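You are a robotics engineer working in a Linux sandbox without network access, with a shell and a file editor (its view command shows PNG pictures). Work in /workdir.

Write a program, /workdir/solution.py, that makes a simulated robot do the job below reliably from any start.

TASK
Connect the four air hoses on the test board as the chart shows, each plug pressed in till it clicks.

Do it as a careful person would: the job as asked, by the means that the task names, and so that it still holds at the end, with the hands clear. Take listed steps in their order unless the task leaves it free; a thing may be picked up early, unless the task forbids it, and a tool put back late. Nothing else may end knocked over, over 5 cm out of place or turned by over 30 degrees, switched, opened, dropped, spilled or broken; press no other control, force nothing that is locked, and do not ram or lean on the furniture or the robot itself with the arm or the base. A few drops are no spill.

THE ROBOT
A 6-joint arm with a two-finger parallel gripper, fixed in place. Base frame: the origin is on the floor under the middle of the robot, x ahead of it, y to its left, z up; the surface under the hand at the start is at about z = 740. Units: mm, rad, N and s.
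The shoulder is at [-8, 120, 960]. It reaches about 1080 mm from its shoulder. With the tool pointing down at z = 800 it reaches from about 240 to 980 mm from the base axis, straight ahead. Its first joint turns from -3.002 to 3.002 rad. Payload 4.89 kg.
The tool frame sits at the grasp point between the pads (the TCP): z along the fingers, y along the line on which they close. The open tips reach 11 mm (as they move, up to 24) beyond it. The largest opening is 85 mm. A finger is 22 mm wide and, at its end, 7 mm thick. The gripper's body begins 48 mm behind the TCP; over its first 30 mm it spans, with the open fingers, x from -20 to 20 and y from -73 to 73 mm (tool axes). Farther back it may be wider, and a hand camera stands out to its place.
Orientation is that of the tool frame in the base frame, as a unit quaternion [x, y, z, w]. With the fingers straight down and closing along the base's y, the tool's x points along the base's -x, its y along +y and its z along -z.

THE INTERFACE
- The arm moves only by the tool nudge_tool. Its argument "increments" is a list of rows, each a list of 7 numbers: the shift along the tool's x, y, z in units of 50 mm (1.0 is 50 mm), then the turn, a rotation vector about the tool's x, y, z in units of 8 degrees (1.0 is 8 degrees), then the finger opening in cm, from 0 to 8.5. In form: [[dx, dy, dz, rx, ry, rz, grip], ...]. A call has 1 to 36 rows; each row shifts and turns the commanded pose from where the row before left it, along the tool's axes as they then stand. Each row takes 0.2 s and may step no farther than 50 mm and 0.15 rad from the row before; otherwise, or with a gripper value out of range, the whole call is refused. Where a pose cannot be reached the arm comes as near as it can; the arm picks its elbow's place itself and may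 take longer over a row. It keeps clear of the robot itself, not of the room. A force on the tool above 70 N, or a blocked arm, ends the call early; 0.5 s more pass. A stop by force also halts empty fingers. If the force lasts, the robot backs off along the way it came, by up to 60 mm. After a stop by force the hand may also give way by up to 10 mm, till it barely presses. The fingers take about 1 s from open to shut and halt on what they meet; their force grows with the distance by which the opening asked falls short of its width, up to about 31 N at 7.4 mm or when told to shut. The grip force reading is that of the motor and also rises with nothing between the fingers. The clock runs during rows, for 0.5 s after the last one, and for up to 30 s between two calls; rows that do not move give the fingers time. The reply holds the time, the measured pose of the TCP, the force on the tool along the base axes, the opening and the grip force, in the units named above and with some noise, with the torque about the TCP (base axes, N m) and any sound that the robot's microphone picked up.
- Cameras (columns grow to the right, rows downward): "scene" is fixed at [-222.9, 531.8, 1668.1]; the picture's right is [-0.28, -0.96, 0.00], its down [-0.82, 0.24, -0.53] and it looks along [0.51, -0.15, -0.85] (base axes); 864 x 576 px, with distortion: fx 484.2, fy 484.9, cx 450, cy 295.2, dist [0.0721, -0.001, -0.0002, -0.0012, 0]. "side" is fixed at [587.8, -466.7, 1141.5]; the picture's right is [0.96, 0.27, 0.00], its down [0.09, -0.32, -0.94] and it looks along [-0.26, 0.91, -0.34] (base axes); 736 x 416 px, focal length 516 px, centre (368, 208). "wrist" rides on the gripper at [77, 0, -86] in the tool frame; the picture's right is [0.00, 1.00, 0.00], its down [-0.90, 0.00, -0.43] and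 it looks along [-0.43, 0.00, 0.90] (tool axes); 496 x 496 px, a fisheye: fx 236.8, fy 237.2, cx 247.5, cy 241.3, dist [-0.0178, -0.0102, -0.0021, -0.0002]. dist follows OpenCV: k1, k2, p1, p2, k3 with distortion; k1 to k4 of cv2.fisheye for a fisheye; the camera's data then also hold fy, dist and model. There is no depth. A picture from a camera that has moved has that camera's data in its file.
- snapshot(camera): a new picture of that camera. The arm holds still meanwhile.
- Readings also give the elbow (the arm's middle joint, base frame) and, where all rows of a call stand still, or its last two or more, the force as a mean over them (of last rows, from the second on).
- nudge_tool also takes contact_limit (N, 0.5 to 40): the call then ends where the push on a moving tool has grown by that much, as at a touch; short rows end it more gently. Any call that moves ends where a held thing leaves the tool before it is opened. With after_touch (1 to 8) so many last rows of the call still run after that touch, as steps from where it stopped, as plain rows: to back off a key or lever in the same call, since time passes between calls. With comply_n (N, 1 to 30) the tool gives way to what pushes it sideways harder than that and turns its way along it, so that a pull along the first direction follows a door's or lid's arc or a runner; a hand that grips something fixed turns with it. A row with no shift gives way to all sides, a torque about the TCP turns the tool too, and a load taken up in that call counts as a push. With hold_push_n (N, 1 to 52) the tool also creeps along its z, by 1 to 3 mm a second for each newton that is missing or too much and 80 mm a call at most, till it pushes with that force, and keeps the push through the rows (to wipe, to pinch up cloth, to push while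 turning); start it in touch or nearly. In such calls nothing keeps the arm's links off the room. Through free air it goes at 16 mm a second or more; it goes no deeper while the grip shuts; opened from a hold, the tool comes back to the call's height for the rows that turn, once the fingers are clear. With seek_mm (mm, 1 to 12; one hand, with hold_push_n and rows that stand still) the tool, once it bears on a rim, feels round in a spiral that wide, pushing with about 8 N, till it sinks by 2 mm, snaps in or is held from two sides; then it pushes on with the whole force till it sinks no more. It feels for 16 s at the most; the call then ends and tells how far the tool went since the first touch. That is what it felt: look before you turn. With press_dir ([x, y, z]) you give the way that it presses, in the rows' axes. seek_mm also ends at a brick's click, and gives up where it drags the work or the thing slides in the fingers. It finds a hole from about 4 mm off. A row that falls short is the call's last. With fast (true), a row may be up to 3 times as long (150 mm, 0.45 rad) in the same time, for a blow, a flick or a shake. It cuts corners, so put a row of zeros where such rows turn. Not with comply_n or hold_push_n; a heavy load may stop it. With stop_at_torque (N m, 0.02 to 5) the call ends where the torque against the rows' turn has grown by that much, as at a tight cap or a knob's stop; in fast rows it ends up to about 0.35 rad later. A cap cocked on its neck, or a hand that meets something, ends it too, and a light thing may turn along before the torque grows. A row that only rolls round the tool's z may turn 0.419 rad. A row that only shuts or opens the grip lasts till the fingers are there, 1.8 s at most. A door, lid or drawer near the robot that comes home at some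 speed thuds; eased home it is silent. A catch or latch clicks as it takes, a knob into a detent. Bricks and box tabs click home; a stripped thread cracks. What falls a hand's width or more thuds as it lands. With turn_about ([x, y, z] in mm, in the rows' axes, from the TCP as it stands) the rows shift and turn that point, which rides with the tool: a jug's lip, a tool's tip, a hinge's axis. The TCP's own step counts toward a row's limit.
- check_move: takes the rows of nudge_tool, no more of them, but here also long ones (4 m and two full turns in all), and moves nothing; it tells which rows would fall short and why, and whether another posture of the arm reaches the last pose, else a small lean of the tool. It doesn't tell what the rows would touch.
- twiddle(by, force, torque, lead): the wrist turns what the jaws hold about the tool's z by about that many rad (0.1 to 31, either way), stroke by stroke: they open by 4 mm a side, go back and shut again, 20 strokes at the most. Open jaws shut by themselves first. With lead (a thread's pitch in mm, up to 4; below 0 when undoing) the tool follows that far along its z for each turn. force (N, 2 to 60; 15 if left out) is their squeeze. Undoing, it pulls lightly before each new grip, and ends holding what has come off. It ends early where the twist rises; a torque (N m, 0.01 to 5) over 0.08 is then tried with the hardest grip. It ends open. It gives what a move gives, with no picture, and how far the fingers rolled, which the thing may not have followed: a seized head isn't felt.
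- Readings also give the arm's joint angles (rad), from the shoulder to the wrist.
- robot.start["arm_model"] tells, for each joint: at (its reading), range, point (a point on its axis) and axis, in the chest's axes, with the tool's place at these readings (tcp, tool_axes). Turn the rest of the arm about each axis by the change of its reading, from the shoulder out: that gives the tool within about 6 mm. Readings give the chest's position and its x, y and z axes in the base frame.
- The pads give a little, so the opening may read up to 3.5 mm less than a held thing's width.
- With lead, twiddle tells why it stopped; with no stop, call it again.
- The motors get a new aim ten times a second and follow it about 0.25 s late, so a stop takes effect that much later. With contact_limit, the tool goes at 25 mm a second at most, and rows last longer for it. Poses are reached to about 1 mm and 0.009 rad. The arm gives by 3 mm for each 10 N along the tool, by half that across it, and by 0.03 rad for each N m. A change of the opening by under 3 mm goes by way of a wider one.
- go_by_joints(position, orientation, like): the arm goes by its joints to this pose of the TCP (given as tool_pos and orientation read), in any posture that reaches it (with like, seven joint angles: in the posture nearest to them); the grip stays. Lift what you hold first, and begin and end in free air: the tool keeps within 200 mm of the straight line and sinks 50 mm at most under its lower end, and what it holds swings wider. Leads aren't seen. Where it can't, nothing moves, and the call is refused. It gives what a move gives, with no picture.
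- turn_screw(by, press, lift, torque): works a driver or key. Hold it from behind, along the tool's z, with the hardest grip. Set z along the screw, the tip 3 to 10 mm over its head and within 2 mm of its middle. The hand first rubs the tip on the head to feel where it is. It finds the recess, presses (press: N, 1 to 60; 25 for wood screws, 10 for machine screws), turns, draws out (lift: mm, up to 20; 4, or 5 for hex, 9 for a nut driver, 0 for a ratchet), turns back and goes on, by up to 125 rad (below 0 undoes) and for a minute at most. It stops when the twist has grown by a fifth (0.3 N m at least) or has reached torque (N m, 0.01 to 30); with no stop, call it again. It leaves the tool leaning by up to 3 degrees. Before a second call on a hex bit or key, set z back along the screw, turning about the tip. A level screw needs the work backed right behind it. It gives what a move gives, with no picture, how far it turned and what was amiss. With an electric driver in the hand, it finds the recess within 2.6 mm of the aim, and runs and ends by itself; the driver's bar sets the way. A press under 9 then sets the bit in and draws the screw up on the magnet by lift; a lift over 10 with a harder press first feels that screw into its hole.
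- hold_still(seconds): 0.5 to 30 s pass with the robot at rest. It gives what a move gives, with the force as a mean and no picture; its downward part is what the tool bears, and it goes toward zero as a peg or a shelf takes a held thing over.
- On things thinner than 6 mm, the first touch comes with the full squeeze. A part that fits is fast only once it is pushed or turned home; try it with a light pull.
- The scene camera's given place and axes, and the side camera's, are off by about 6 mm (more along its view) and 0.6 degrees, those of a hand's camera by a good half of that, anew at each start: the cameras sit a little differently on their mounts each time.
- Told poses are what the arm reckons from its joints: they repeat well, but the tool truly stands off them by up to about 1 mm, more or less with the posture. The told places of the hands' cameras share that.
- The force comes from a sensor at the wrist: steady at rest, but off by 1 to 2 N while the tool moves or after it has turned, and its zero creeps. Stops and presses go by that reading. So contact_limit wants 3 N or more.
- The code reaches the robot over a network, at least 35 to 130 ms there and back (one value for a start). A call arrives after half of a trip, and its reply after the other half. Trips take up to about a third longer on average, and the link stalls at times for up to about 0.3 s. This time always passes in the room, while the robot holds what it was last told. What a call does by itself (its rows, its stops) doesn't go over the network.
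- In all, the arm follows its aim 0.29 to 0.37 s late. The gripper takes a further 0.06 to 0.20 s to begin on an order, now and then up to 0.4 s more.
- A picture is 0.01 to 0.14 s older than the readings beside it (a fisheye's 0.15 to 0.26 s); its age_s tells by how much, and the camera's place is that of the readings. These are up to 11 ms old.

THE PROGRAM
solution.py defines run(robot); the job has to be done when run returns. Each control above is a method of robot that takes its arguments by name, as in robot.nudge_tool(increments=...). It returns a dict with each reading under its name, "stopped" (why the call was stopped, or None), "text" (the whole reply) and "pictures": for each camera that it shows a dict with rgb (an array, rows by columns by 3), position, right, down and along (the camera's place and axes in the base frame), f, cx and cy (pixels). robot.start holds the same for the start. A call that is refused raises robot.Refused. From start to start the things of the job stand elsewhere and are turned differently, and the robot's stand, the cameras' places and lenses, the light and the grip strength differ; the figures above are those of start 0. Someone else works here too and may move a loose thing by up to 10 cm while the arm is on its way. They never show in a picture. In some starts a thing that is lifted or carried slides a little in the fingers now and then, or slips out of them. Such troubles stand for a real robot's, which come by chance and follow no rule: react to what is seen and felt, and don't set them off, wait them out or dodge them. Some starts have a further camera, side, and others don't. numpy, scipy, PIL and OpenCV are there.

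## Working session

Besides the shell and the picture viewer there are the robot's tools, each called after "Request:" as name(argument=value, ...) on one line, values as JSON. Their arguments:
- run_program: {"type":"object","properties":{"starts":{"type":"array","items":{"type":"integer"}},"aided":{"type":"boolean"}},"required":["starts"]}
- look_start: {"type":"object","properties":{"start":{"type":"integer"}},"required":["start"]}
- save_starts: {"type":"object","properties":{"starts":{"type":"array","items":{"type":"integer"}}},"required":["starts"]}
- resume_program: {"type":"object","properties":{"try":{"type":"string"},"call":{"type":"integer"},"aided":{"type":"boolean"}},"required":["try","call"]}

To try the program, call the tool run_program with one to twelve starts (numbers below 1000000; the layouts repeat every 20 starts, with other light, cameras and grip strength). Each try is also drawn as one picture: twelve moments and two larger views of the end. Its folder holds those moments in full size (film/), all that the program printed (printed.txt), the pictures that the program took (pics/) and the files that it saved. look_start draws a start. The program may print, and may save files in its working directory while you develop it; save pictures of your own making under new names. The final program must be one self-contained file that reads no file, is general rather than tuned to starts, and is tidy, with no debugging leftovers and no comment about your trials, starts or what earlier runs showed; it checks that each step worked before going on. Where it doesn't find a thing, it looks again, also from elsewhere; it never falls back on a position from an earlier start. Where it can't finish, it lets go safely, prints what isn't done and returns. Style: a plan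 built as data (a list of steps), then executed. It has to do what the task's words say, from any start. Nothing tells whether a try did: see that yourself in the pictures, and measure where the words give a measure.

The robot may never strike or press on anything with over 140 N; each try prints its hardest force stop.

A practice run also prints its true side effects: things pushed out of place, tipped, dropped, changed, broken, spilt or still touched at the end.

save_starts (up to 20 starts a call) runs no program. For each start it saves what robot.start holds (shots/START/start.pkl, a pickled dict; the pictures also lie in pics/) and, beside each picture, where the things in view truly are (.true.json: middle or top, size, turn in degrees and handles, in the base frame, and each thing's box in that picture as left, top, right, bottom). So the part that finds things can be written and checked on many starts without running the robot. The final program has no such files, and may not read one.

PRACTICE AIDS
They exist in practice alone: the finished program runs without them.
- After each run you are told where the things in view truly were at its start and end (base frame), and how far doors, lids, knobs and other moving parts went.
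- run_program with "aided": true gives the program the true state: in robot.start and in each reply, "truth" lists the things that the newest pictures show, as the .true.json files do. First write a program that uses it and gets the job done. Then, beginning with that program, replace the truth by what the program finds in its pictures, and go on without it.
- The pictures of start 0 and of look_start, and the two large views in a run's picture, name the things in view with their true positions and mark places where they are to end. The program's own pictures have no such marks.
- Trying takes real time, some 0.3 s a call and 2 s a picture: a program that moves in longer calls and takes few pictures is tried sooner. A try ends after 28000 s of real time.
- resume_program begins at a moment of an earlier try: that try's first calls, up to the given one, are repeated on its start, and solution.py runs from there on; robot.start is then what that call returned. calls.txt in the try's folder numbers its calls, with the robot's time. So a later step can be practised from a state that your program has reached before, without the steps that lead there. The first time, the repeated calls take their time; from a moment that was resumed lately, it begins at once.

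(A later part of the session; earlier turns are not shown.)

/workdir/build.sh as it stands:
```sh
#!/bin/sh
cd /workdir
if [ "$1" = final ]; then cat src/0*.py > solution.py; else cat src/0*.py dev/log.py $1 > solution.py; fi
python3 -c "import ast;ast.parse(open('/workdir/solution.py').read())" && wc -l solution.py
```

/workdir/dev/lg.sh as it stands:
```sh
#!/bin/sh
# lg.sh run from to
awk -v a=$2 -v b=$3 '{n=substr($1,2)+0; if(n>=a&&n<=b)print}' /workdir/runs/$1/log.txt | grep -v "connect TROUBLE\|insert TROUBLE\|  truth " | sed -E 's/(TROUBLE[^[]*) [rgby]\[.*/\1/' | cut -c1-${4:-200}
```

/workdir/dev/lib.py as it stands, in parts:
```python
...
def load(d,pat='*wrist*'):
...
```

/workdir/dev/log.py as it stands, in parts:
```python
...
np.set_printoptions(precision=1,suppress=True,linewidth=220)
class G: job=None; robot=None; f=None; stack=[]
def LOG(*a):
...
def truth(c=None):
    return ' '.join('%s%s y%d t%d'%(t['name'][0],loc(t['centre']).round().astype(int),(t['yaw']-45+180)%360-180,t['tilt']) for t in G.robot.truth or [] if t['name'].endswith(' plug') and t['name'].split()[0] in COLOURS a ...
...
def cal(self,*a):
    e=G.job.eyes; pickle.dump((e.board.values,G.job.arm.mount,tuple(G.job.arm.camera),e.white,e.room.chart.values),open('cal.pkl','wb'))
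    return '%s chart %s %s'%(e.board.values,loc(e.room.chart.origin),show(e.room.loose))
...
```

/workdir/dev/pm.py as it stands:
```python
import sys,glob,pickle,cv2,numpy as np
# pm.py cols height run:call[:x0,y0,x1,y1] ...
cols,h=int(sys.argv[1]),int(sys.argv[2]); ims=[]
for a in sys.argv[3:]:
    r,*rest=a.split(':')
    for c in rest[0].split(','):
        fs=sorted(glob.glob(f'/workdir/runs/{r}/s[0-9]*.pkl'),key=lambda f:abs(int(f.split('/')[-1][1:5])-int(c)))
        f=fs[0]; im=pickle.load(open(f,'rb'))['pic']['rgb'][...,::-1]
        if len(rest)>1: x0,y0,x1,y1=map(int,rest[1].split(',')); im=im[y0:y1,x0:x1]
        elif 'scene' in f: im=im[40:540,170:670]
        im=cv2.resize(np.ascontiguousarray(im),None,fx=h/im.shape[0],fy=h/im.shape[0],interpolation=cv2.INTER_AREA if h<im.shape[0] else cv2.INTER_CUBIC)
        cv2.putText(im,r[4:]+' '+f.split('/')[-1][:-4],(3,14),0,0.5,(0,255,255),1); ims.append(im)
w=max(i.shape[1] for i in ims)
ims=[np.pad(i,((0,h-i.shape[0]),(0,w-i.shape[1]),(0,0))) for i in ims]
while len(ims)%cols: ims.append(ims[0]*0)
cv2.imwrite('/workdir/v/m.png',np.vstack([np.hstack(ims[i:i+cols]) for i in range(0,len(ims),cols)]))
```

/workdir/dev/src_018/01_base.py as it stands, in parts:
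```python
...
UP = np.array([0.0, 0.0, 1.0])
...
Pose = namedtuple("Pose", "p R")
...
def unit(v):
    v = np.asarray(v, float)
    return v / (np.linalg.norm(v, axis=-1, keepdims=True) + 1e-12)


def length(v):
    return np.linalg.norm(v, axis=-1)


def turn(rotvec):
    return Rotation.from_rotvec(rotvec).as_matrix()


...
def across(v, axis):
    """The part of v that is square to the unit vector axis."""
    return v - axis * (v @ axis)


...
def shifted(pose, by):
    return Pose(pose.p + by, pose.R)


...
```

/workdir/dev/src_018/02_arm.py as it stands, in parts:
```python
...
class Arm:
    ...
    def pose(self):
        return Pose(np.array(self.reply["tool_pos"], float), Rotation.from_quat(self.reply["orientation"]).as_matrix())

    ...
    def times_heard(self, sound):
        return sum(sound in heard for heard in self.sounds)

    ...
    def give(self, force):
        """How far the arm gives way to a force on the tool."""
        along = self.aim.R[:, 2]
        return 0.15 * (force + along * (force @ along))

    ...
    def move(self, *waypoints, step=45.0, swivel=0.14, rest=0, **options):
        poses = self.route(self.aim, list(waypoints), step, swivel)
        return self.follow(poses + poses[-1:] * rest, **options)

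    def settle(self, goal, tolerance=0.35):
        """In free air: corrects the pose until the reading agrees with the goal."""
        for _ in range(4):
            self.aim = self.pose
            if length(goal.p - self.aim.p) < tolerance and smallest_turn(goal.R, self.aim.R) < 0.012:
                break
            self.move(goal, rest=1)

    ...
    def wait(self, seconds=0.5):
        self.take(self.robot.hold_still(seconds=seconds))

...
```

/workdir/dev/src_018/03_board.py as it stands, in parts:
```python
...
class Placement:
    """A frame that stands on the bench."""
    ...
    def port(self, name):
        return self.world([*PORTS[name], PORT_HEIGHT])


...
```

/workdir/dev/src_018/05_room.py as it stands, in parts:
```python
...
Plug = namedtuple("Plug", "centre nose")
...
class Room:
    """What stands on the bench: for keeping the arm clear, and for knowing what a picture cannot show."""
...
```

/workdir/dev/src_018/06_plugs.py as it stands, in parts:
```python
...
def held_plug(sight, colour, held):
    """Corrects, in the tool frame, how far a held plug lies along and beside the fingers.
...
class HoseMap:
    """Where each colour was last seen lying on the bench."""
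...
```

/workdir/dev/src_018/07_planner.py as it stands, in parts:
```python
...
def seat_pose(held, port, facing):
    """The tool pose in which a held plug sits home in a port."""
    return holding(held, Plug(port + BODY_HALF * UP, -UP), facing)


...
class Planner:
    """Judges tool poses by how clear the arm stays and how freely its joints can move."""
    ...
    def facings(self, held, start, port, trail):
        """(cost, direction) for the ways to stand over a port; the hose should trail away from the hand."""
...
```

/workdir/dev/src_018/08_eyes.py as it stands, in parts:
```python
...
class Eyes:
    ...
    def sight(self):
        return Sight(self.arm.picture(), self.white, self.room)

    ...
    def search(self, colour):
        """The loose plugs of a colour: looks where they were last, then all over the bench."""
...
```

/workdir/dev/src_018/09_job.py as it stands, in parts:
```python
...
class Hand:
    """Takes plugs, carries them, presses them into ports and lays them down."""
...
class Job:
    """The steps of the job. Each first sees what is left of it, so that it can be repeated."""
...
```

```bash
cd /workdir && python3 dev/pm.py 4 330 018_start9:337,525,642,643,713,818,819 018_start15:343
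```

```text
(no output)
```

View /workdir/v/m.png

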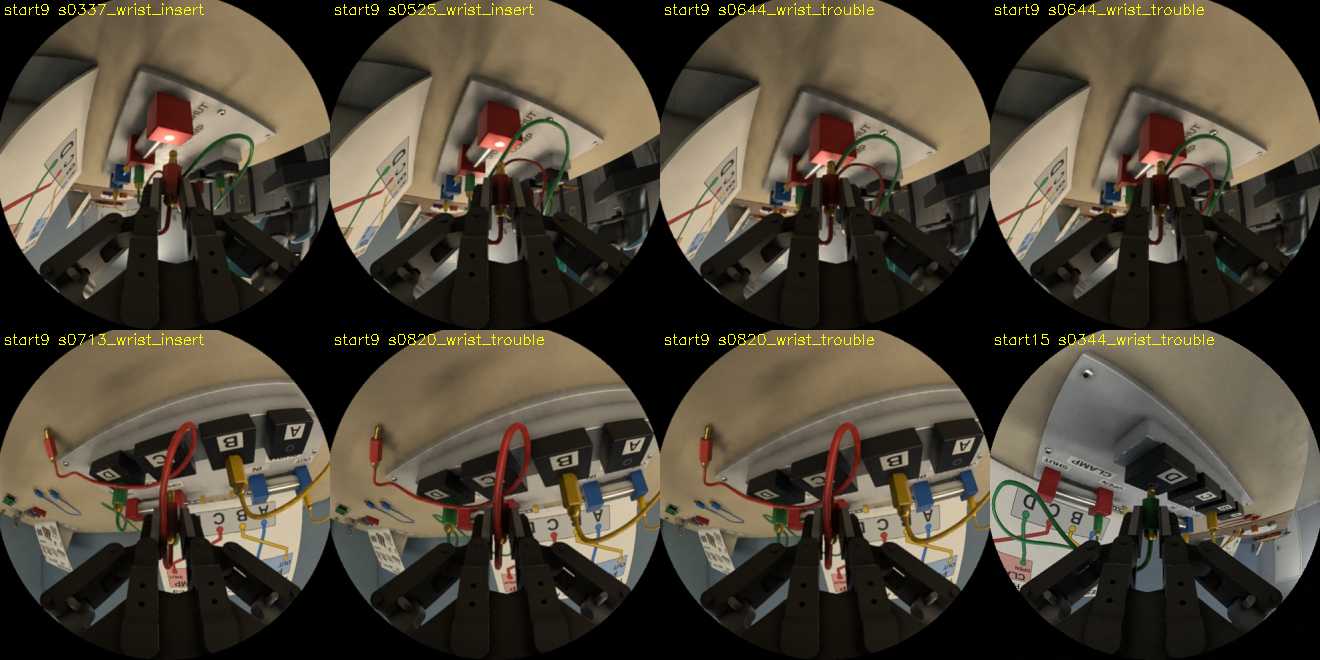

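```bash
cd /workdir && cat dev/e8.py; sed -n 236,241p runs/018_start15/calls.txt; grep -n "Held\|held" runs/018_start15/log.txt | sed -n 7,8p | cut -c1-200
```

```text
def run(robot):
    np.set_printoptions(precision=1,suppress=True,linewidth=200)
    st=pickle.load(open('/workdir/shots/0/start.pkl','rb')); now=robot.start
    print(list(now))
    robot=Logged(robot); robot.start=st; arm=Arm(robot); arm.grip=0; arm.wait(); arm.aim=arm.pose
    H=arm.aim; h=unit(H.R[:,2]*[1,1,0]); s=np.cross(UP,h); z0=H.p[2]-19
    def tz():
        robot.snapshot(camera='wrist'); return [(t['centre'][2],t['tilt']) for t in robot.truth if t['name']=='green plug' and t['centre'][2]>780]
    def at(z,d=0*UP): return Pose(np.r_[(H.p+d)[:2],z0+z],H.R)
    for d in (4.5*h,3.2*h,2.4*h,1.6*h,-1.6*h,-2.4*h,-3.2*h,2.4*s):
        arm.move(at(17,d)); arm.settle(at(17,d)); arm.wait(); f0=arm.force; p0=arm.pose.p
        arm.move(at(10.5,d),step=1.5,rest=3); e=arm.pose.p-H.p
        print('poke %.1f %.1f'%((p0-H.p)@h,(p0-H.p)@s),'z %.1f'%(arm.pose.p[2]-z0),'h %.1f s %.1f'%(e@h,e@s),'F',np.array([h,s,UP])@(arm.force-f0),arm.opening)
        arm.move(at(17,d))
    arm.move(at(17)); arm.settle(at(17)); arm.wait(); f0=arm.force; out=''
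    for z in np.arange(12,-10,-1.5):
        arm.heard=''; arm.move(at(z),rest=3); out+=' %.1f:%.1f%s'%(arm.pose.p[2]-z0,(arm.force-f0)[2],arm.heard.strip())
    print('in',out,tz(),arm.opening); out=''
    for z in np.arange(-4,18,1.5):
        arm.heard=''; arm.move(at(z),rest=3); out+=' %.1f:%.1f%s%s'%(arm.pose.p[2]-z0,(arm.force-f0)[2],arm.heard.strip(),tz()[0][0])
    print('out',out,arm.opening); out=''
    for z in np.arange(12,-10,-1.5):
        arm.heard=''; arm.move(at(z),rest=3); out+=' %.1f:%.1f%s'%(arm.pose.p[2]-z0,(arm.force-f0)[2],arm.heard.strip())
    print('in',out,tz(),arm.opening)
236 462.5 s nudge_tool
237 470.1 s nudge_tool
238 470.2 s snapshot
239 472.0 s nudge_tool
240 473.2 s nudge_tool
241 474.3 s hold_still
60:[231 t447]    take -> None Held([-2.9  0.  24.5] lean 50.0 skew 0.0) open 16.0
63:[238 t470]     held: axial 0.9 side -0.6 skew 0.5 expect [89.7 -0.4 95.5] g[ 75 142  64] y152 t1 g[91 -3 97] y-74 t0
```

```bash
cd /workdir && cat > dev/resume.py <<'EOF'

def restore(robot, d, seated={}, grip=85):
    """Rebuilds a Job from the calibration of an earlier run."""
    c=pickle.load(open(f'/workdir/runs/{d}/cal.pkl','rb')); now=robot.start
    st=pickle.load(open('/workdir/shots/%d/start.pkl'%(int(d.split('start')[1])%20),'rb'))
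    class R:
        start=st; Refused=robot.Refused
        def __getattr__(s,n): return getattr(robot,n)
    job=Job(R()); arm,e=job.arm,job.eyes
    arm.camera=Pose(*c[2]); arm.mount=c[1]; arm.grip=grip; arm.wait(); arm.aim=arm.pose
    e.board=Placement(*c[0]); e.white=c[3]; e.room=Room(e.board,Placement(*c[4]),arm.kin); e.hoses=HoseMap(e.room); e.planner=Planner(e.room,e.hoses,arm)
    job.room,job.planner,job.hand=e.room,e.planner,Hand(arm,e)
    job.ports={'yellow':('PUSH OUT','B'),'blue':('PUSH IN','A'),'green':('CLAMP OPEN','D'),'red':('CLAMP SHUT','C')}; job.order=['yellow','green','red','blue']
    job.room.seated.update(seated)
    for p in seated: job.hand.facings[p]=e.board.v
    return job
EOF
cat > dev/e11.py <<'EOF'

def run(robot):
    job=restore(robot,'018_start15',grip=0); arm,b=job.arm,job.room.board
    H=arm.aim; y=H.R[:,1]; facing=unit(across(H.R[:,2],UP)); place=b.port('D')
    lean=np.radians(50); n=np.array([np.cos(lean),0,np.sin(lean)])
    held=held_plug(job.eyes.sight(),'green',Plug(np.array([-2.9,0,24.5]),n))
    seat0=shifted(seat_pose(held,place,facing),2.8*facing); tip=place-6*UP
    for th,limit in ((0,10),(2.6,10),(-2.6,10),(5,10),(-5.3,27)):
        r=turn(np.radians(th)*y); mouth=place-13.5*UP
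        seat=Pose(mouth+r@(seat0.p-mouth),r@seat0.R)
        arm.settle(shifted(seat,18*UP)); arm.wait(); f0=arm.force; t0=np.array(arm.reply['wrist_torque']); out=''; snaps=arm.times_heard('snap')
        for _ in range(30):
            force,off=arm.force-f0,arm.pose.p-seat.p
            T=np.array(arm.reply['wrist_torque'])-t0+np.cross(arm.pose.p-place,force)/1000
            out+=' %.1f:%.0f/%.1f/%.2f'%(off[2],force[2],force@facing,T@y)
            if force[2]>limit or arm.times_heard('snap')>snaps: break
            arm.move(shifted(arm.aim,0.8*arm.give(across(force,UP))*(length(force)>2.5)-(2 if off[2]>15 else 1.3)*UP),rest=3)
        G.robot.snapshot(camera='wrist')
        print(th,out,arm.opening,arm.times_heard('snap')>snaps,truth('g'))
        if arm.times_heard('snap')>snaps: break
        arm.move(shifted(arm.aim,(seat.p[2]+18-arm.pose.p[2])*UP),step=4,rest=1)
    print(arm.reply['text'][:400])
EOF
./build.sh "dev/resume.py dev/e11.py"
```

```text
1804 solution.py
```

Request:
resume_program(try="018_start15", call=238, aided=true)

```text
start 15: the program crashed; ended at 600 s after 94 calls; force stops 0; side effects: al green plug1 is still touched; picture: runs/019_start15/film.png
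truly, at the start (base frame, mm): blue air hose middle [644.0, 117.0, 743.0]; blue plug middle [531.0, 69.0, 747.0], turned -53.0 degrees; blue plug middle [567.0, 21.0, 747.0], turned -53.0 degrees; yellow air hose middle [189.0, 585.0, 743.0]; yellow plug middle [75.0, 536.0, 747.0], turned -52.0 degrees; yellow plug middle [112.0, 488.0, 747.0], turned -52.0 degrees; red air hose middle [143.0, 759.0, 743.0]; red plug middle [58.0, 669.0, 747.0], turned -29.0 degrees; red plug middle [110.0, 640.0, 747.0], turned -29.0 degrees; green air hose middle [524.0, 233.0, 743.0]; green plug middle [428.0, 148.0, 747.0], turned -8.0 degrees; green plug middle [488.0, 140.0, 747.0], turned -8.0 degrees
truly, at the end (base frame, mm): blue air hose middle [644.0, 117.0, 743.0]; blue plug middle [531.0, 69.0, 747.0], turned -53.0 degrees; blue plug middle [567.0, 21.0, 747.0], turned -53.0 degrees; yellow air hose middle [283.0, 526.0, 835.0]; yellow plug middle [339.0, 410.0, 803.0], turned -50.0 degrees; yellow plug middle [341.0, 609.0, 803.0], turned 80.0 degrees; red air hose middle [143.0, 759.0, 743.0]; red plug middle [58.0, 669.0, 747.0], turned -29.0 degrees; red plug middle [110.0, 640.0, 747.0], turned -29.0 degrees; green air hose middle [508.0, 327.0, 837.0]; green plug middle [514.0, 436.0, 803.0], turned -163.0 degrees; green plug middle [424.0, 323.0, 804.0], turned -29.0 degrees; hose chart middle [674.0, 527.0, 873.0], turned -55.0 degrees
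0  18.0:0/0.0/0.00 16.1:0/0.4/0.08 14.3:1/0.2/0.10 13.2:1/0.4/0.09 11.3:0/0.6/0.03 10.9:1/1.8/0.11 9.3:3/1.1/0.04 8.4:4/0.9/0.03 6.9:4/1.0/0.12 5.9:5/0.8/0.11 5.4:7/-1.8/0.07 4.9:9/0.8/0.09 4.0:11/-1.3/0.10 14.0 False g[ 75 142  64] y152 t1 g[90  0 68] y-74 t1
2.6  18.2:0/0.0/0.00 16.0:0/-0.1/-0.03 14.3:0/0.1/-0.00 13.1:1/0.1/0.01 12.2:1/-0.1/0.02 11.2:3/0.2/0.01 10.1:5/0.6/0.06 9.4:6/0.4/-0.01 7.6:4/0.3/-0.03 7.1:6/0.1/-0.04 6.3:8/-0.0/-0.08 5.5:10/-0.1/-0.13 14.0 False g[ 75 142  64] y152 t1 g[89  1 68] y-74 t2
-2.6  18.0:0/0.0/0.00 15.9:0/0.1/0.00 14.0:0/-0.0/0.00 12.7:-0/-0.1/-0.03 11.2:1/3.0/-0.11 9.7:3/1.3/0.03 9.2:5/0.9/0.04 7.7:3/1.2/0.00 7.0:6/0.7/0.03 6.5:8/-1.5/0.06 5.8:10/0.2/-0.05 14.0 False g[ 75 142  64] y152 t1 g[91 -1 68] y-74 t3
5  17.5:0/0.0/0.00 15.3:1/0.1/0.08 13.6:1/0.1/0.10 12.4:1/0.1/0.17 12.3:2/1.4/0.08 10.6:3/0.7/0.04 9.7:5/0.6/0.06 8.1:4/0.4/0.04 7.5:6/0.5/-0.01 6.8:9/0.4/0.06 6.3:11/-1.9/0.08 14.0 False g[ 75 142  64] y152 t1 g[88  2 69] y-74 t5
Traceback (most recent call last):
  File "solution.py", line 1799, in run
    arm.move(shifted(arm.aim,0.8*arm.give(across(force,UP))*(length(force)>2.5)-(2 if off[2]>15 else 1.3)*UP),rest=3)
    ~~~~~~~~^^^^^^^^^^^^^^^^^^^^^^^^^^^^^^^^^^^^^^^^^^^^^^^^^^^^^^^^^^^^^^^^^^^^^^^^^^^^^^^^^^^^^^^^^^^^^^^^^^^^^^^^^
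  File "solution.py", line 301, in move
    return self.follow(poses + poses[-1:] * rest, **options)
           ~~~~~~~~~~~^^^^^^^^^^^^^^^^^^^^^^^^^^^^^^^^^^^^^^
  File "solution.py", line 290, in follow
    self.take(self.robot.nudge_tool(increments=self.rows(self.aim, part), **options))
              ~~~~~~~~~~~~~~~~~~~~~^^^^^^^^^^^^^^^^^^^^^^^^^^^^^^^^^^^^^^^^^^^^^^^^^
  File "solution.py", line 1719, in call
    if rep['stopped'] or rep.get('heard') or np.abs(rep['contact_force']).max()>25: LOG('    !',G.stack[-1],(rep['stopped'] or '').replace('the force on the tool changed by as much','TUG')[:40],rep.get('heard') or '',loc(rep['tool_pos']),'F',np.array(rep['contact_force']),rep['opening'])
                                                                                                ~~~~~~~^^^^
IndexError: list index out of range
```

```bash
cd /workdir && ls runs | tail -3 && sed -i 's/^class G: job=None; robot=None; f=None; stack=\[\]/class G: job=None; robot=None; f=None; stack=["run"]/' dev/log.py && sed -i 's/for th,limit in (.*):$/for th,limit in ((-5.3,10),(5.3,30)):/' dev/e11.py && grep -n "for th" dev/e11.py && ./build.sh "dev/resume.py dev/e11.py"
```

```text
018_start3
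018_start9
019_start15
8:    for th,limit in ((-5.3,10),(5.3,30)):
1804 solution.py
```

Request:
resume_program(try="018_start15", call=238, aided=true)

```text
start 15: the program ran to its end; ended at 525 s after 40 calls; force stops 0; side effects: al green plug1 is still touched; picture: runs/020_start15/film.png
truly, at the start (base frame, mm): blue air hose middle [644.0, 117.0, 743.0]; blue plug middle [531.0, 69.0, 747.0], turned -53.0 degrees; blue plug middle [567.0, 21.0, 747.0], turned -53.0 degrees; yellow air hose middle [189.0, 585.0, 743.0]; yellow plug middle [75.0, 536.0, 747.0], turned -52.0 degrees; yellow plug middle [112.0, 488.0, 747.0], turned -52.0 degrees; red air hose middle [143.0, 759.0, 743.0]; red plug middle [58.0, 669.0, 747.0], turned -29.0 degrees; red plug middle [110.0, 640.0, 747.0], turned -29.0 degrees; green air hose middle [524.0, 233.0, 743.0]; green plug middle [428.0, 148.0, 747.0], turned -8.0 degrees; green plug middle [488.0, 140.0, 747.0], turned -8.0 degrees
truly, at the end (base frame, mm): blue air hose middle [644.0, 117.0, 743.0]; blue plug middle [531.0, 69.0, 747.0], turned -53.0 degrees; blue plug middle [567.0, 21.0, 747.0], turned -53.0 degrees; yellow air hose middle [283.0, 526.0, 835.0]; yellow plug middle [339.0, 410.0, 803.0], turned -50.0 degrees; yellow plug middle [341.0, 609.0, 803.0], turned 80.0 degrees; red air hose middle [143.0, 759.0, 743.0]; red plug middle [58.0, 669.0, 747.0], turned -29.0 degrees; red plug middle [110.0, 640.0, 747.0], turned -29.0 degrees; green air hose middle [506.0, 330.0, 839.0]; green plug middle [514.0, 436.0, 803.0], turned -163.0 degrees; green plug middle [424.0, 327.0, 804.0], turned -29.0 degrees; hose chart middle [674.0, 527.0, 873.0], turned -55.0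 degrees
-5.3  17.9:0/0.0/0.00 15.8:0/-0.0/0.03 13.9:0/-0.1/0.04 12.8:0/-0.0/0.08 11.8:0/-0.2/0.04 10.8:2/0.9/0.03 9.3:3/1.0/0.08 8.6:5/-1.7/0.08 8.1:6/0.1/0.07 6.3:6/0.8/0.09 5.5:10/0.8/0.10 5.2:11/1.0/0.15 14.0 False g[ 75 142  64] y152 t1 g[91 -1 69] y-73 t6
5.3  18.5:0/0.0/0.00 16.6:0/0.2/0.09 14.3:-0/-0.1/-0.01 13.5:-0/-0.2/-0.03 12.4:0/-0.0/0.05 10.7:1/-0.2/-0.01 10.1:2/-0.0/0.03 9.1:4/-0.2/0.01 8.3:6/-0.1/0.04 6.4:5/-2.3/0.04 6.3:7/-0.0/0.03 6.0:9/0.3/0.04 5.1:11/-2.1/0.06 4.2:14/-0.0/-0.03 3.7:15/0.6/0.06 2.6:17/-2.1/-0.01 1.0:14/0.6/-0.03 14.0 True g[ 75 142  64] y152 t1 g[88  2 65] y-74 t5
clock: 525.1
tool_pos: [424.0, 313.1, 825.4]
orientation: [0.679, -0.669, -0.211, -0.218]
contact_force: [0.7, 1.0, 13.0]
mean force: [0.67, 1.03, 13.42]
wrist_torque: [0.23, -0.01, -0.03]
opening: 14.0
gripper_force: 42.8
joint angles: [0.105, 0.269, 0.0, 2.435, 2.784, 0.958, -1.456]
elbow: [172.0, 18.9, 1370.0]
joints allow a turn about the tool's z of: [4.363, -1.571]
chest position: [-0.1, -0.
```

```bash
cd /workdir && cat > dev/t14.py <<'EOF'
import sys,glob,re,numpy as np
rows=[]
for d in sum((sorted(glob.glob(f'/workdir/runs/{a}*')) for a in sys.argv[1:]),[]):
    L=open(d+'/log.txt').read().split('\n'); op=None
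    for i,l in enumerate(L):
        if 'take -> ' in l: o0=float(l.split()[-1])
        if 'carry -> ' in l: op=float(l.split()[-1])
        if 'plug_in ' in l and 'TROUBLE' not in l: f=np.radians(float(l.split()[-2][:-1])); lay=l.split()[-1]!='None'
        m=re.search(r'held: axial (\S+) side (\S+) skew (\S+) expect \[(.*?)\](.*)',l)
        if m:
            e=np.array(m.group(4).split(),float); T=[(np.array(a.split(),float),int(t)) for a,t in re.findall(r'\[(.*?)\] y\S+ t(\d+)',m.group(5))]
            T=[t for t in T if np.linalg.norm(t[0]-e)<20]
            if not T: continue
            dd=T[0][0]-e; h=np.array([np.cos(f),np.sin(f),0]); n=0; peak=0; ok=False
            for k in L[i+1:]:
                if 'press ->' in k:
                    n+=float(k.split()[4])>8.7; 
                    if ok: peak=max(int(x) for x in re.findall(r':(-?\d+)/',k)); break
                elif 'snap' in k: ok=True
                elif '! press' not in k: break
            rows.append((dd@h,dd@np.cross([0,0,1],h),dd[2],T[0][1],o0,op,float(m.group(1)),n,peak,lay,d.split('/')[-1]+l.split()[0]))
A=np.array([r[:10] for r in rows],float)
print(len(A),'clean',(A[:,7]==0).sum())
c=A[:,7]==0
print('clean ahead: ',np.percentile(A[c,0],[0,5,25,50,75,95,100]).round(1),'side',np.percentile(A[c,1],[0,5,50,95,100]).round(1),'z',np.percentile(A[c,2],[0,5,50,95,100]).round(1),'peak',np.percentile(A[c,8],[50,90,100]))
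for r in rows:
    if r[7] or r[8]>15 or r[8]==0: print('ahead %.1f side %.1f z %.1f tilt %d open %.1f>%.1f ax %.1f rims %d peak %d lay %d %s'%r)
EOF
python3 dev/t14.py 013 018; dev/lg.sh 018_start14 715 745 200 | grep -v feas
```

```text
139 clean 114
clean ahead:  [-2.  -1.6 -1.  -0.5 -0.   0.5  1. ] side [-1.5 -1.  -0.1  0.8  1.1] z [-1.1 -0.6  0.3  1.3  1.8] peak [13. 14. 14.]
ahead -2.2 side -0.4 z 0.5 tilt 7 open 14.0>14.0 ax 2.4 rims 1 peak 14 lay 1 013_start7[319
ahead -1.9 side 1.0 z 0.6 tilt 10 open 16.4>16.1 ax -0.1 rims 3 peak 14 lay 0 013_start7[377
ahead -3.4 side -0.7 z 0.6 tilt 0 open 16.1>14.0 ax 0.3 rims 6 peak 0 lay 1 013_start7[751
ahead 1.5 side -1.6 z -0.2 tilt 5 open 16.4>14.4 ax 1.8 rims 2 peak 14 lay 1 013_start9[40
ahead -1.3 side -0.1 z -0.4 tilt 6 open 14.0>14.0 ax 1.7 rims 1 peak 14 lay 1 013_start9[822
ahead -2.6 side -0.1 z -0.1 tilt 10 open 16.4>14.0 ax 0.1 rims 3 peak 14 lay 0 013_start9[973
ahead -0.2 side 1.1 z -0.3 tilt 7 open 16.0>16.0 ax -0.8 rims 1 peak 12 lay 1 018_start0[413
ahead -1.3 side 0.1 z -0.6 tilt 11 open 16.0>16.0 ax -1.0 rims 3 peak 14 lay 1 018_start0[539
ahead -1.2 side 0.4 z 1.0 tilt 21 open 14.1>14.1 ax -2.9 rims 4 peak 16 lay 0 018_start11[100
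ahead -4.4 side -0.7 z 3.0 tilt 3 open 14.4>14.4 ax 10.2 rims 6 peak 0 lay 0 018_start14[104
ahead 0.2 side -0.8 z 0.2 tilt 1 open 16.1>16.1 ax -0.2 rims 5 peak 12 lay 0 018_start14[722
ahead -0.2 side -0.6 z 1.4 tilt 4 open 16.0>16.0 ax 1.0 rims 1 peak 14 lay 0 018_start15[50
ahead -0.8 side 0.1 z 0.5 tilt 6 open 16.0>16.0 ax 0.2 rims 1 peak 12 lay 0 018_start15[119
ahead -2.8 side 0.9 z 1.5 tilt 0 open 16.0>14.0 ax 0.9 rims 7 peak 0 lay 0 018_start15[238
ahead -1.3 side -0.0 z 0.3 tilt 4 open 16.0>14.4 ax -0.6 rims 1 peak 14 lay 1 018_start15[560
ahead -1.3 side 0.4 z 0.1 tilt 3 open 15.9>15.9 ax -0.6 rims 1 peak 14 lay 1 018_start17[405
ahead -0.8 side 0.1 z -0.8 tilt 3 open 16.0>16.0 ax -1.0 rims 1 peak 14 lay 1 018_start19[294
ahead 0.3 side -0.2 z -0.8 tilt 6 open 16.0>13.9 ax -0.5 rims 1 peak 13 lay 1 018_start19[410
ahead -1.3 side -1.3 z 0.0 tilt 2 open 16.0>16.0 ax -1.4 rims 1 peak 15 lay 0 018_start9[270
ahead -4.4 side -0.3 z 1.3 tilt 5 open 16.4>16.4 ax 6.1 rims 7 peak 0 lay 0 018_start9[337
ahead -3.1 side 0.1 z 0.7 tilt 1 open 16.0>15.6 ax -0.5 rims 6 peak 0 lay 0 018_start9[525
ahead 0.4 side 0.5 z 0.4 tilt 1 open 16.0>15.6 ax 0.1 rims 7 peak 0 lay 1 018_start9[713
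ahead -1.1 side -0.5 z 0.9 tilt 7 open 16.4>16.4 ax 2.6 rims 1 peak 12 lay 0 018_start9[870
ahead -1.8 side -1.8 z -0.6 tilt 4 open 16.0>16.0 ax -1.4 rims 1 peak 14 lay 1 018_start9[1013
ahead -2.0 side 0.4 z 1.0 tilt 6 open 16.0>14.0 ax 1.3 rims 1 peak 14 lay 1 018_start9[1148
[721 t1552]     carry -> None F [ 1.  -0.1  0.8] open 16.1
[722 t1552]     held: axial -0.2 side 0.4 skew -0.3 expect [-89.7   0.4  97.8] b[-75 142  65] y-14 t1 b[-89   0  98] y-74 t1
[737 t1574]      press -> 5.3  16.1:0/0 14.4:0/0 13.2:0/0 11.4:1/1 10.5:1/0 9.5:3/1 8.9:5/1 6.6:4/1 6.0:6/1 5.3:8/1 | off [-0.1  0.1] open 16.1
[742 t1581]      press -> 3.1  5.0:9/2 4.5:11/1 4.0:13/3 3.8:14/1 3.1:18/2 | off [-0.3 -0.1] open 16.1
```

```bash
cd /workdir && f(){ dev/lg.sh $1 $2 $3 260 | grep  "plug_in\|search ->\|examine ->\|TROUBLE\|feasible\|connect ->\|lay_down\|take [rgby]" | cut -c1-210; echo; }; f 018_start14 425 590; f 018_start16 30 150; f 018_start19 135 230; grep "survey" runs/018_start1[469]/log.txt | cut -c1-100; python3 dev/pm.py 4 330 018_start14:477,481,530,534 018_start16:84,88 018_start19:190,209
```

```text
[434 t817]    plug_in red CLAMP SHUT -24° -39°
[470 t932]  connect -> None r[394 -43   8] y138 t90 r[170 142  64] y-23 t0
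[473 t938]    search -> [Plug([392.7 -41.7   6.9] -43° p-0.1)] crossed 0 r[394 -43   8] y138 t90 r[170 142  64] y-23 t0
[479 t952]    examine -> [Plug([392.4 -41.2   7. ] -42° p0.0), Around(2 plugs, 277 strands)] r[394 -43   8] y138 t90 r[170 142  64] y-23 t0
[479 t952]   deliver TROUBLE the fingers cannot get at the red plug
[492 t975]    plug_in red CLAMP SHUT -34° -39°
[526 t1073]    search -> [Plug([387.6 -38.2   7.5] -44° p0.1)] crossed 0 r[389 -40   8] y136 t90 r[170 143  64] y-19 t1
[532 t1087]    examine -> [Plug([387.6 -37.9   7. ] -44° p0.0), Around(2 plugs, 288 strands)] r[389 -40   8] y136 t90 r[170 143  64] y-19 t1
[532 t1087]   deliver TROUBLE the fingers cannot get at the red plug
[545 t1110]    plug_in red CLAMP SHUT -34° -39°
[579 t1209]    search -> [Plug([366.  -19.4   5.4] -47° p-2.5)] crossed 0 r[367 -21   8] y133 t90 r[169 143  64] y-5 t1
[585 t1222]    examine -> [Plug([366.3 -19.    7. ] -47° p0.0), Around(2 plugs, 214 strands)] r[367 -21   8] y133 t90 r[169 143  64] y-5 t1
[587 t1222]    feasible -> True cost 1.8 C
[587 t1222]    take red Plug([366.3 -19.    7. ] -47° p0.0) Grasp(lean 60 open 34 cost 0.3 head -54)

[30 t61]    feasible -> True cost 7.7 PUSH OUT
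[30 t61]    take yellow Plug([-221.3 -103.5    7. ] -87° p0.0) Grasp(lean 50 open 34 cost 0.0 head -87)
[40 t84]    plug_in yellow PUSH OUT -164° -144°
[77 t179]  connect -> None y[-406  -32    7] y-138 t90 y[-170  142   64] y17 t1
[80 t184]    search -> [Plug([-403.1  -31.    12.9] -137° p2.5)] crossed 1 y[-406  -32    7] y-138 t90 y[-170  142   64] y17 t1
[86 t197]    examine -> [Plug([-403.3  -30.4    7. ] -137° p0.0), Around(2 plugs, 445 strands)] y[-406  -32    7] y-138 t90 y[-170  142   64] y17 t1
[86 t197]   deliver TROUBLE the fingers cannot get at the yellow plug
[100 t224]    plug_in yellow PUSH OUT -154° -144°
[136 t323]    search -> [Plug([-391.5  -17.1   14.4] -150° p1.1)] crossed 1 y[-395  -17    7] y29 t90 y[-170  142   64] y74 t1
[142 t336]    examine -> [Plug([-392.2  -16.1    7. ] -151° p0.0), Around(2 plugs, 415 strands)] y[-395  -17    7] y29 t90 y[-170  142   64] y74 t1
[144 t336]    feasible -> True cost 8.3 B
[144 t336]    take yellow Plug([-392.2  -16.1    7. ] -151° p0.0) Grasp(lean 50 open 34 cost 6.5 head -135)

[136 t287]    examine -> [Plug([290.3 -82.3   7. ] -68° p0.0), Around(3 plugs, 0 strands)] g[ 235 -107    7] y-68 t90 g[291 -85   7] y-68 t90
[138 t287]    feasible -> True cost 1.1 CLAMP OPEN
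[138 t287]    take green Plug([290.3 -82.3   7. ] -68° p0.0) Grasp(lean 50 open 34 cost 0.0 head -68)
[146 t306]    plug_in green CLAMP OPEN -24° None
[179 t365]  connect -> None g[210 -41   7] y99 t90 g[ 75 143  63] y155 t1
[182 t371]    search -> [Plug([209.8 -38.2  10. ] -81° p-20.7)] crossed 0 g[210 -41   7] y99 t90 g[ 75 143  63] y155 t1
[189 t387]    examine -> [Plug([210.  -38.7   7. ] -81° p0.0), Around(0 plugs, 0 strands)] g[210 -41   7] y99 t90 g[ 75 143  63] y155 t1
[190 t387]    take green Plug([210.  -38.7   7. ] -81° p0.0) Grasp(lean -30 open 34 cost 2.8 head -65)
[208 t429]    lay_down -> None {red:[Plug([-303.7 -130.     6.3] -86° p-2.3), Plug([-363.5 -134.2    6.5] -87° p-3.9)], green:[Plug([280. -45.   7.] -42° p0.0)], blue:[Plug([465.8  -6.3   8.4] -69° p5.3), Plug(
[208 t429]   deliver TROUBLE the green plug had to be laid down for a better grasp
[214 t435]    search -> [Plug([273.2 -39.2   8.5] -67° p-9.4)] crossed 0 g[275 -42   7] y113 t90 g[ 75 142  63] y154 t1
[221 t450]    examine -> [Plug([273.8 -39.4   7. ] -66° p0.0), Around(1 plugs, 0 strands)] g[275 -42   7] y113 t90 g[ 75 142  63] y154 t1
[223 t450]    feasible -> True cost 0.1 D
[223 t450]    take green Plug([273.8 -39.4   7. ] -66° p0.0) Grasp(lean 50 open 34 cost 0.0 head -66)

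runs/018_start14/log.txt:[18 t31]  survey -> None [360.4 318.1 739.5  -0.8] chart [ 63. 319.   0.] {
runs/018_start16/log.txt:[18 t30]  survey -> None [254.3 353.3 739.8  -0.8] chart [-48. 334.   0.] {
runs/018_start19/log.txt:[18 t30]  survey -> None [431.4 388.9 739.6  -0.8] chart [-48. 355.   0.] {
```

View /workdir/v/m.png

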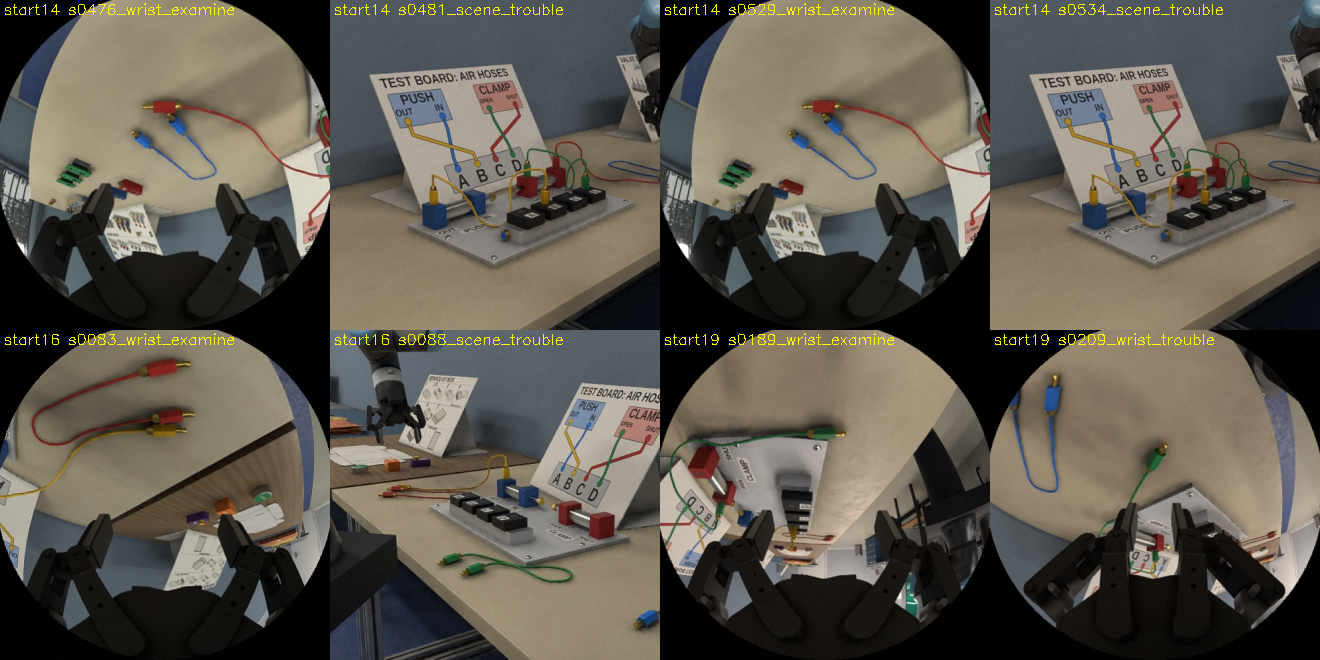

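```bash
cd /workdir && f(){ dev/lg.sh $1 $2 $3 260 | grep  "plug_in\|search ->\|TROUBLE\|take \|carry\|lower\|put_down\|truth" | cut -c1-170; echo; }; f 018_start0 28 45;  f 018_start0 168 325; f 018_start17 135 160; grep "  truth" runs/018_start0/log.txt | cut -c1-250 | head -3
```

```text
[30 t64]    take yellow Plug([-256.2  -98.4    7. ] -76° p0.0) Grasp(lean 50 open 34 cost 0.0 head -75)
[36 t81]     lower -> 0.6 
[38 t85]     carry -> None F [-1.  -0.3 -0.1] open 16.0
[38 t85]    take -> None Held([-3.5  0.  24. ] lean 50.0 skew 0.0) open 16.0
[38 t85]    plug_in yellow PUSH OUT -134° None
[40 t91]     ! carry stopped in row 8: the held thing left th thud [-254.3  -70.3  179.7] F [1.  0.3 0.3] 0.0
[40 t91]     carry TROUBLE the yellow plug has slipped out of the fingers
[44 t95]   put_down -> None 

[169 t344]    take green Plug([ 304.9 -105.3    7. ] -89° p0.0) Grasp(lean 50 open 34 cost 0.0 head -89)
[177 t362]     lower -> 0.4 
[179 t367]     ! carry stopped in row 4: the held thing left th  [304.6 -88.3  64.9] F [ 0.2 -0.3 -0.5] 0.0
[179 t367]     carry TROUBLE the green plug has slipped out of the fingers
[183 t371]   put_down -> None 
[187 t376]    search -> [Plug([ 244.8 -105.6    8.3] -90° p-0.3), Plug([ 304.6 -104.5   11. ] -89° p-11.2)] crossed 0 g[ 245 -108    7] y-90 t90 g[ 305 -108    7] y-90 t9
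[196 t396]    take green Plug([ 245.1 -105.5    7. ] -89° p0.0) Grasp(lean 50 open 34 cost 0.0 head -89)
[204 t415]     lower -> 0.7 
[206 t419]     carry -> None F [-0.3 -0.3 -0.8] open 16.0
[206 t419]    take -> None Held([-2.7  0.  24. ] lean 50.0 skew 0.0) open 16.0
[206 t419]    plug_in green D -14° None
[208 t422]     ! carry stopped in row 2: the held thing left th  [245.  -88.8 100.2] F [-0.1  0.6  1.1] 0.0
[208 t422]     carry TROUBLE the green plug has slipped out of the fingers
[212 t425]   put_down -> None 
[216 t430]    search -> [Plug([ 243.1 -110.1    6.4] -90° p-4.0), Plug([ 304.9 -105.3    8.3] -90° p-0.8)] crossed 0 g[ 243 -113    7] y-90 t90 g[ 305 -108    7] y-90 t90
[225 t451]    take green Plug([ 304.8 -105.1    7. ] -89° p0.0) Grasp(lean 55 open 34 cost 1.0 head -89)
[233 t470]     lower -> 0.8 
[235 t474]     carry -> None F [-0.   0.3 -0.6] open 16.0
[235 t474]    take -> None Held([-4.2  0.  23. ] lean 55.0 skew 0.0) open 16.0
[235 t474]    plug_in green CLAMP OPEN -34° None
[244 t502]     carry -> None F [0.2 0.2 0.5] open 16.0
[267 t535]     look TROUBLE the camera cannot get there
[272 t541]    search -> [Plug([210.2 -45.8  10.9] -79° p-12.6)] crossed 0 g[211 -48   7] y101 t90 g[ 75 142  63] y144 t1
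[280 t557]    take green Plug([210.4 -46.2   7. ] -79° p0.0) Grasp(lean -30 open 34 cost 3.1 head -63)
[288 t573]     lower -> 0.4 
[290 t578]     ! carry stopped in row 4: the held thing left th  [215.1 -56.7  66.9] F [ 0.1  1.1 -0.4] 0.0
[290 t578]     carry TROUBLE the green plug has slipped out of the fingers
[294 t581]   put_down -> None 
[298 t586]    search -> [Plug([209.4 -38.6  10.4] -81° p-14.8)] crossed 0 g[211 -42   8] y98 t90 g[ 75 142  63] y144 t1
[306 t603]    take green Plug([210.1 -39.1   7. ] -81° p0.0) Grasp(lean -30 open 34 cost 4.4 head -65)
[314 t619]     lower -> 0.9 
[316 t624]     carry -> None F [ 0.3 -0.5  0.3] open 15.3
[316 t624]    take -> None Held([ 0.   0.  24.9] lean -30.0 skew 0.0) open 15.3
[320 t640]     carry -> None F [-0.  -0.1  0.1] open 15.0
[321 t642]     ! lower stopped in row 2: TUG as was asked; the   [289.6 -53.9  32.8] F [-0.3 -0.1  1.1] 15.0
[322 t643]     ! lower stopped in row 2: TUG as was asked; the   [289.6 -53.9  32.8] F [ 0.3 -0.4  0.9] 15.0
[322 t643]     lower -> 3.8 
[324 t646]   deliver TROUBLE the green plug had to be laid down for a better grasp

[137 t273]    take green Plug([244.8 -57.1   7. ] -112° p0.0) Grasp(lean 50 open 34 cost 0.0 head -112)
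[145 t290]     lower -> 0.6 
[147 t295]     carry -> None F [-0.4 -0.1 -0.2] open 15.9
[147 t295]    take -> None Held([-3.2  0.  24.3] lean 50.0 skew 0.0) open 15.9
[147 t295]    plug_in green CLAMP OPEN -15° -40°
[148 t298]     ! carry stopped in row 3: the held thing left th thud [250.8 -34.2 118.8] F [-0.6 -0.1 -0.1] 0.0
[148 t298]     carry TROUBLE the green plug has slipped out of the fingers
[152 t301]   put_down -> None 
[156 t306]    search -> [Plug([299.4 -83.3   7.2] -115° p0.4), Plug([241.7 -66.7   6.5] -115° p-8.4)] crossed 1 g[240 -69   8] y-114 t90 g[298 -85   8] y-115 t90

[42 t91]    truth b[333  15   7] y-94 t90 b[393  10   7] y-94 t90 y[-321 -117    7] y-98 t90 y[-274 -131    7] y-96 t90 r[-435 -108    7] y-61 t90 r[-383  -79    7] y-61 t90 g[ 245 -108    7] y-90 t90 g[ 305 -108    7] y-90 t90
[181 t367]    truth b[333  15   7] y-94 t90 b[393  10   7] y-94 t90 y[-29  -1  64] y-57 t2 y[-169  142   64] y34 t1 r[-435 -108    7] y-61 t90 r[-383  -79    7] y-61 t90 g[ 245 -108    7] y-90 t90 g[ 305 -108    7] y-90 t90
[210 t422]    truth b[333  15   7] y-94 t90 b[393  10   7] y-94 t90 y[-29  -1  64] y-57 t2 y[-169  142   64] y34 t1 r[-435 -108    7] y-61 t90 r[-383  -79    7] y-61 t90 g[ 243 -113    7] y-90 t90 g[ 305 -108    7] y-90 t90
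```

```bash
cd /workdir && cat > dev/t15.py <<'EOF'
import sys,glob,re,numpy as np
P={"A": (-90, 0), "B": (-30, 0), "C": (30, 0), "D": (90, 0),"OUT": (-170, 142), "IN": (-75, 142), "OPEN": (75, 142), "SHUT": (170, 142)}
out=[]
for d in sum((sorted(glob.glob(f'/workdir/runs/{a}*')) for a in sys.argv[1:]),[]):
    L=open(d+'/log.txt').read().split('\n'); T0=None
    tr=lambda l:[(np.array(a.split(),float),int(y)) for a,y in re.findall(r'[rgby]\[([-\d ]+)\] y(\S+)',l)]
    for i,l in enumerate(L):
        if 'search -> ' in l: T0=tr(l)
        m=re.search(r'take \w+ Plug\(\[(.*?)\]',l)
        if m: g=np.array(m.group(1).split(),float)
        if 'plug_in ' in l and 'TROUBLE' not in l: w=l.split(); port,lay,f=w[-3],w[-1],w[-2]; c=w[3]
        if 'connect -> ' in l and T0:
            T=[t for t in tr(l) if t[0][2]<50]; M=[t for t in T0 if np.linalg.norm(t[0]-g)>20]
            if T:
                p=np.array(P[port]); e=T[0][0][:2]-p
                if lay=='None' and M: b=M[0][0][:2]-p; out.append('direct %s %-4s f%s before %.0f %.0f° after %.0f %.0f° moved %.0f  %s %s'%(c[0],port,f,np.hypot(*b),np.degrees(np.arctan2(b[1],b[0])),np.hypot(*e),np.degrees(np.arctan2(e[1],e[0])),np.hypot(*(e-b)),T[0][0],d[-7:]))
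                elif lay!='None': out.append('laid   %s %-4s way %s f%s after %.0f %.0f° %s %s'%(c[0],port,lay,f,np.hypot(*e),np.degrees(np.arctan2(e[1],e[0])),T[0][0],d[-7:]))
print('\n'.join(sorted(out)))
EOF
python3 dev/t15.py 018
```

```text
direct g OPEN f-14° before 269 -40° after 197 -40° moved 72  [225.  14.   8.] start10
direct g OPEN f-24° before 296 -57° after 227 -54° moved 71  [210. -41.   7.] start19
direct g OPEN f-24° before 297 -50° after 274 -51° moved 23  [248. -71.   8.] start15
direct g OPEN f-34° before 258 -64° after 238 -68° moved 27  [165. -78.   8.] _start3
direct g OPEN f-34° before 272 -65° after 230 -66° moved 41  [170. -68.   9.] start14
direct g OPEN f-34° before 289 -70° after 249 -73° moved 43  [146. -97.   7.] start16
direct g OPEN f-34° before 305 -57° after 234 -54° moved 72  [211. -48.   7.] _start0
direct g OPEN f-4° before 264 -35° after 266 -35° moved 3  [293. -11.   8.] start11
direct r C    f175° before 307 177° after 270 175° moved 38  [-239.   22.   10.] _start9
direct y OUT  f-134° before 260 -120° after 263 -122° moved 10  [-308.  -82.    8.] start10
direct y OUT  f-144° before 247 -120° after 251 -121° moved 9  [-301.  -72.    7.] start13
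direct y OUT  f-144° before 276 -120° after 278 -121° moved 8  [-314.  -96.    8.] start15
direct y OUT  f-144° before 283 -122° after 272 -123° moved 14  [-320.  -85.    8.] _start3
direct y OUT  f-144° before 300 -120° after 271 -125° moved 37  [-325.  -80.    7.] _start0
direct y OUT  f-145° before 245 -105° after 243 -108° moved 14  [-245.  -89.    9.] start17
direct y OUT  f-155° before 223 -129° after 233 -131° moved 12  [-322.  -34.    8.] start18
laid   b A    way -174° f175° after 285 -169° [-369.  -56.    8.] _start9
laid   b IN   way -159° f-154° after 295 -161° [-354.   46.    8.] start11
laid   b IN   way -164° f-164° after 297 -168° [-365.   78.    7.] start19
laid   b IN   way -165° f-155° after 278 -162° [-340.   57.    8.] start17
laid   b IN   way -169° f165° after 311 -175° [-385.  117.    8.] start15
laid   b IN   way -174° f155° after 289 -168° [-357.   80.    8.] _start3
laid   b IN   way -175° f164° after 302 -178° [-377.  130.    8.] start18
laid   b IN   way -179° f165° after 287 -179° [-362.  138.    8.] start10
laid   b IN   way -179° f165° after 288 178° [-363.  152.    8.] start14
laid   b IN   way -179° f165° after 293 178° [-368.  151.    7.] start16
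laid   b IN   way -179° f165° after 304 176° [-378.  163.    7.] start13
laid   b IN   way -179° f165° after 307 169° [-376.  203.    7.] _start0
laid   g OPEN way -34° f-14° after 279 -59° [218. -98.   8.] _start9
laid   g OPEN way -34° f-14° after 289 -46° [275. -66.   7.] start13
laid   g OPEN way -40° f-15° after 254 -45° [254. -38.   8.] start18
laid   g OPEN way -40° f-15° after 295 -38° [308. -39.   8.] start17
laid   r C    way -169° f175° after 274 -168° [-238.  -59.    9.] start11
laid   r C    way -169° f175° after 280 -171° [-247.  -42.    8.] start19
laid   r C    way -169° f175° after 300 -171° [-266.  -49.    8.] start15
laid   r C    way -170° f174° after 279 -167° [-242.  -61.    9.] start17
laid   r C    way -170° f174° after 305 -163° [-262.  -88.    8.] start18
laid   r C    way 170° f175° after 291 172° [-258.   39.    9.] start10
laid   r C    way 175° f175° after 294 -177° [-264.  -14.    8.] start13
laid   r SHUT way -39° f-14° after 291 -39° [397. -40.   8.] _start3
laid   r SHUT way -39° f-14° after 296 -39° [401. -43.   8.] _start0
laid   r SHUT way -39° f-24° after 289 -38° [398. -36.   7.] start16
laid   r SHUT way -39° f-24° after 291 -40° [394. -43.   8.] start14
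laid   y B    way 155° f135° after 270 146° [-253.  152.    8.] start19
laid   y B    way 160° f135° after 325 -179° [-355.   -5.   12.] start11
laid   y OUT  way -144° f-164° after 288 -147° [-412.  -14.    9.] start14
laid   y OUT  way -144° f-164° after 293 -144° [-406.  -32.    7.] start16
laid   y OUT  way -144° f-174° after 306 -139° [-401.  -58.    8.] _start9
```

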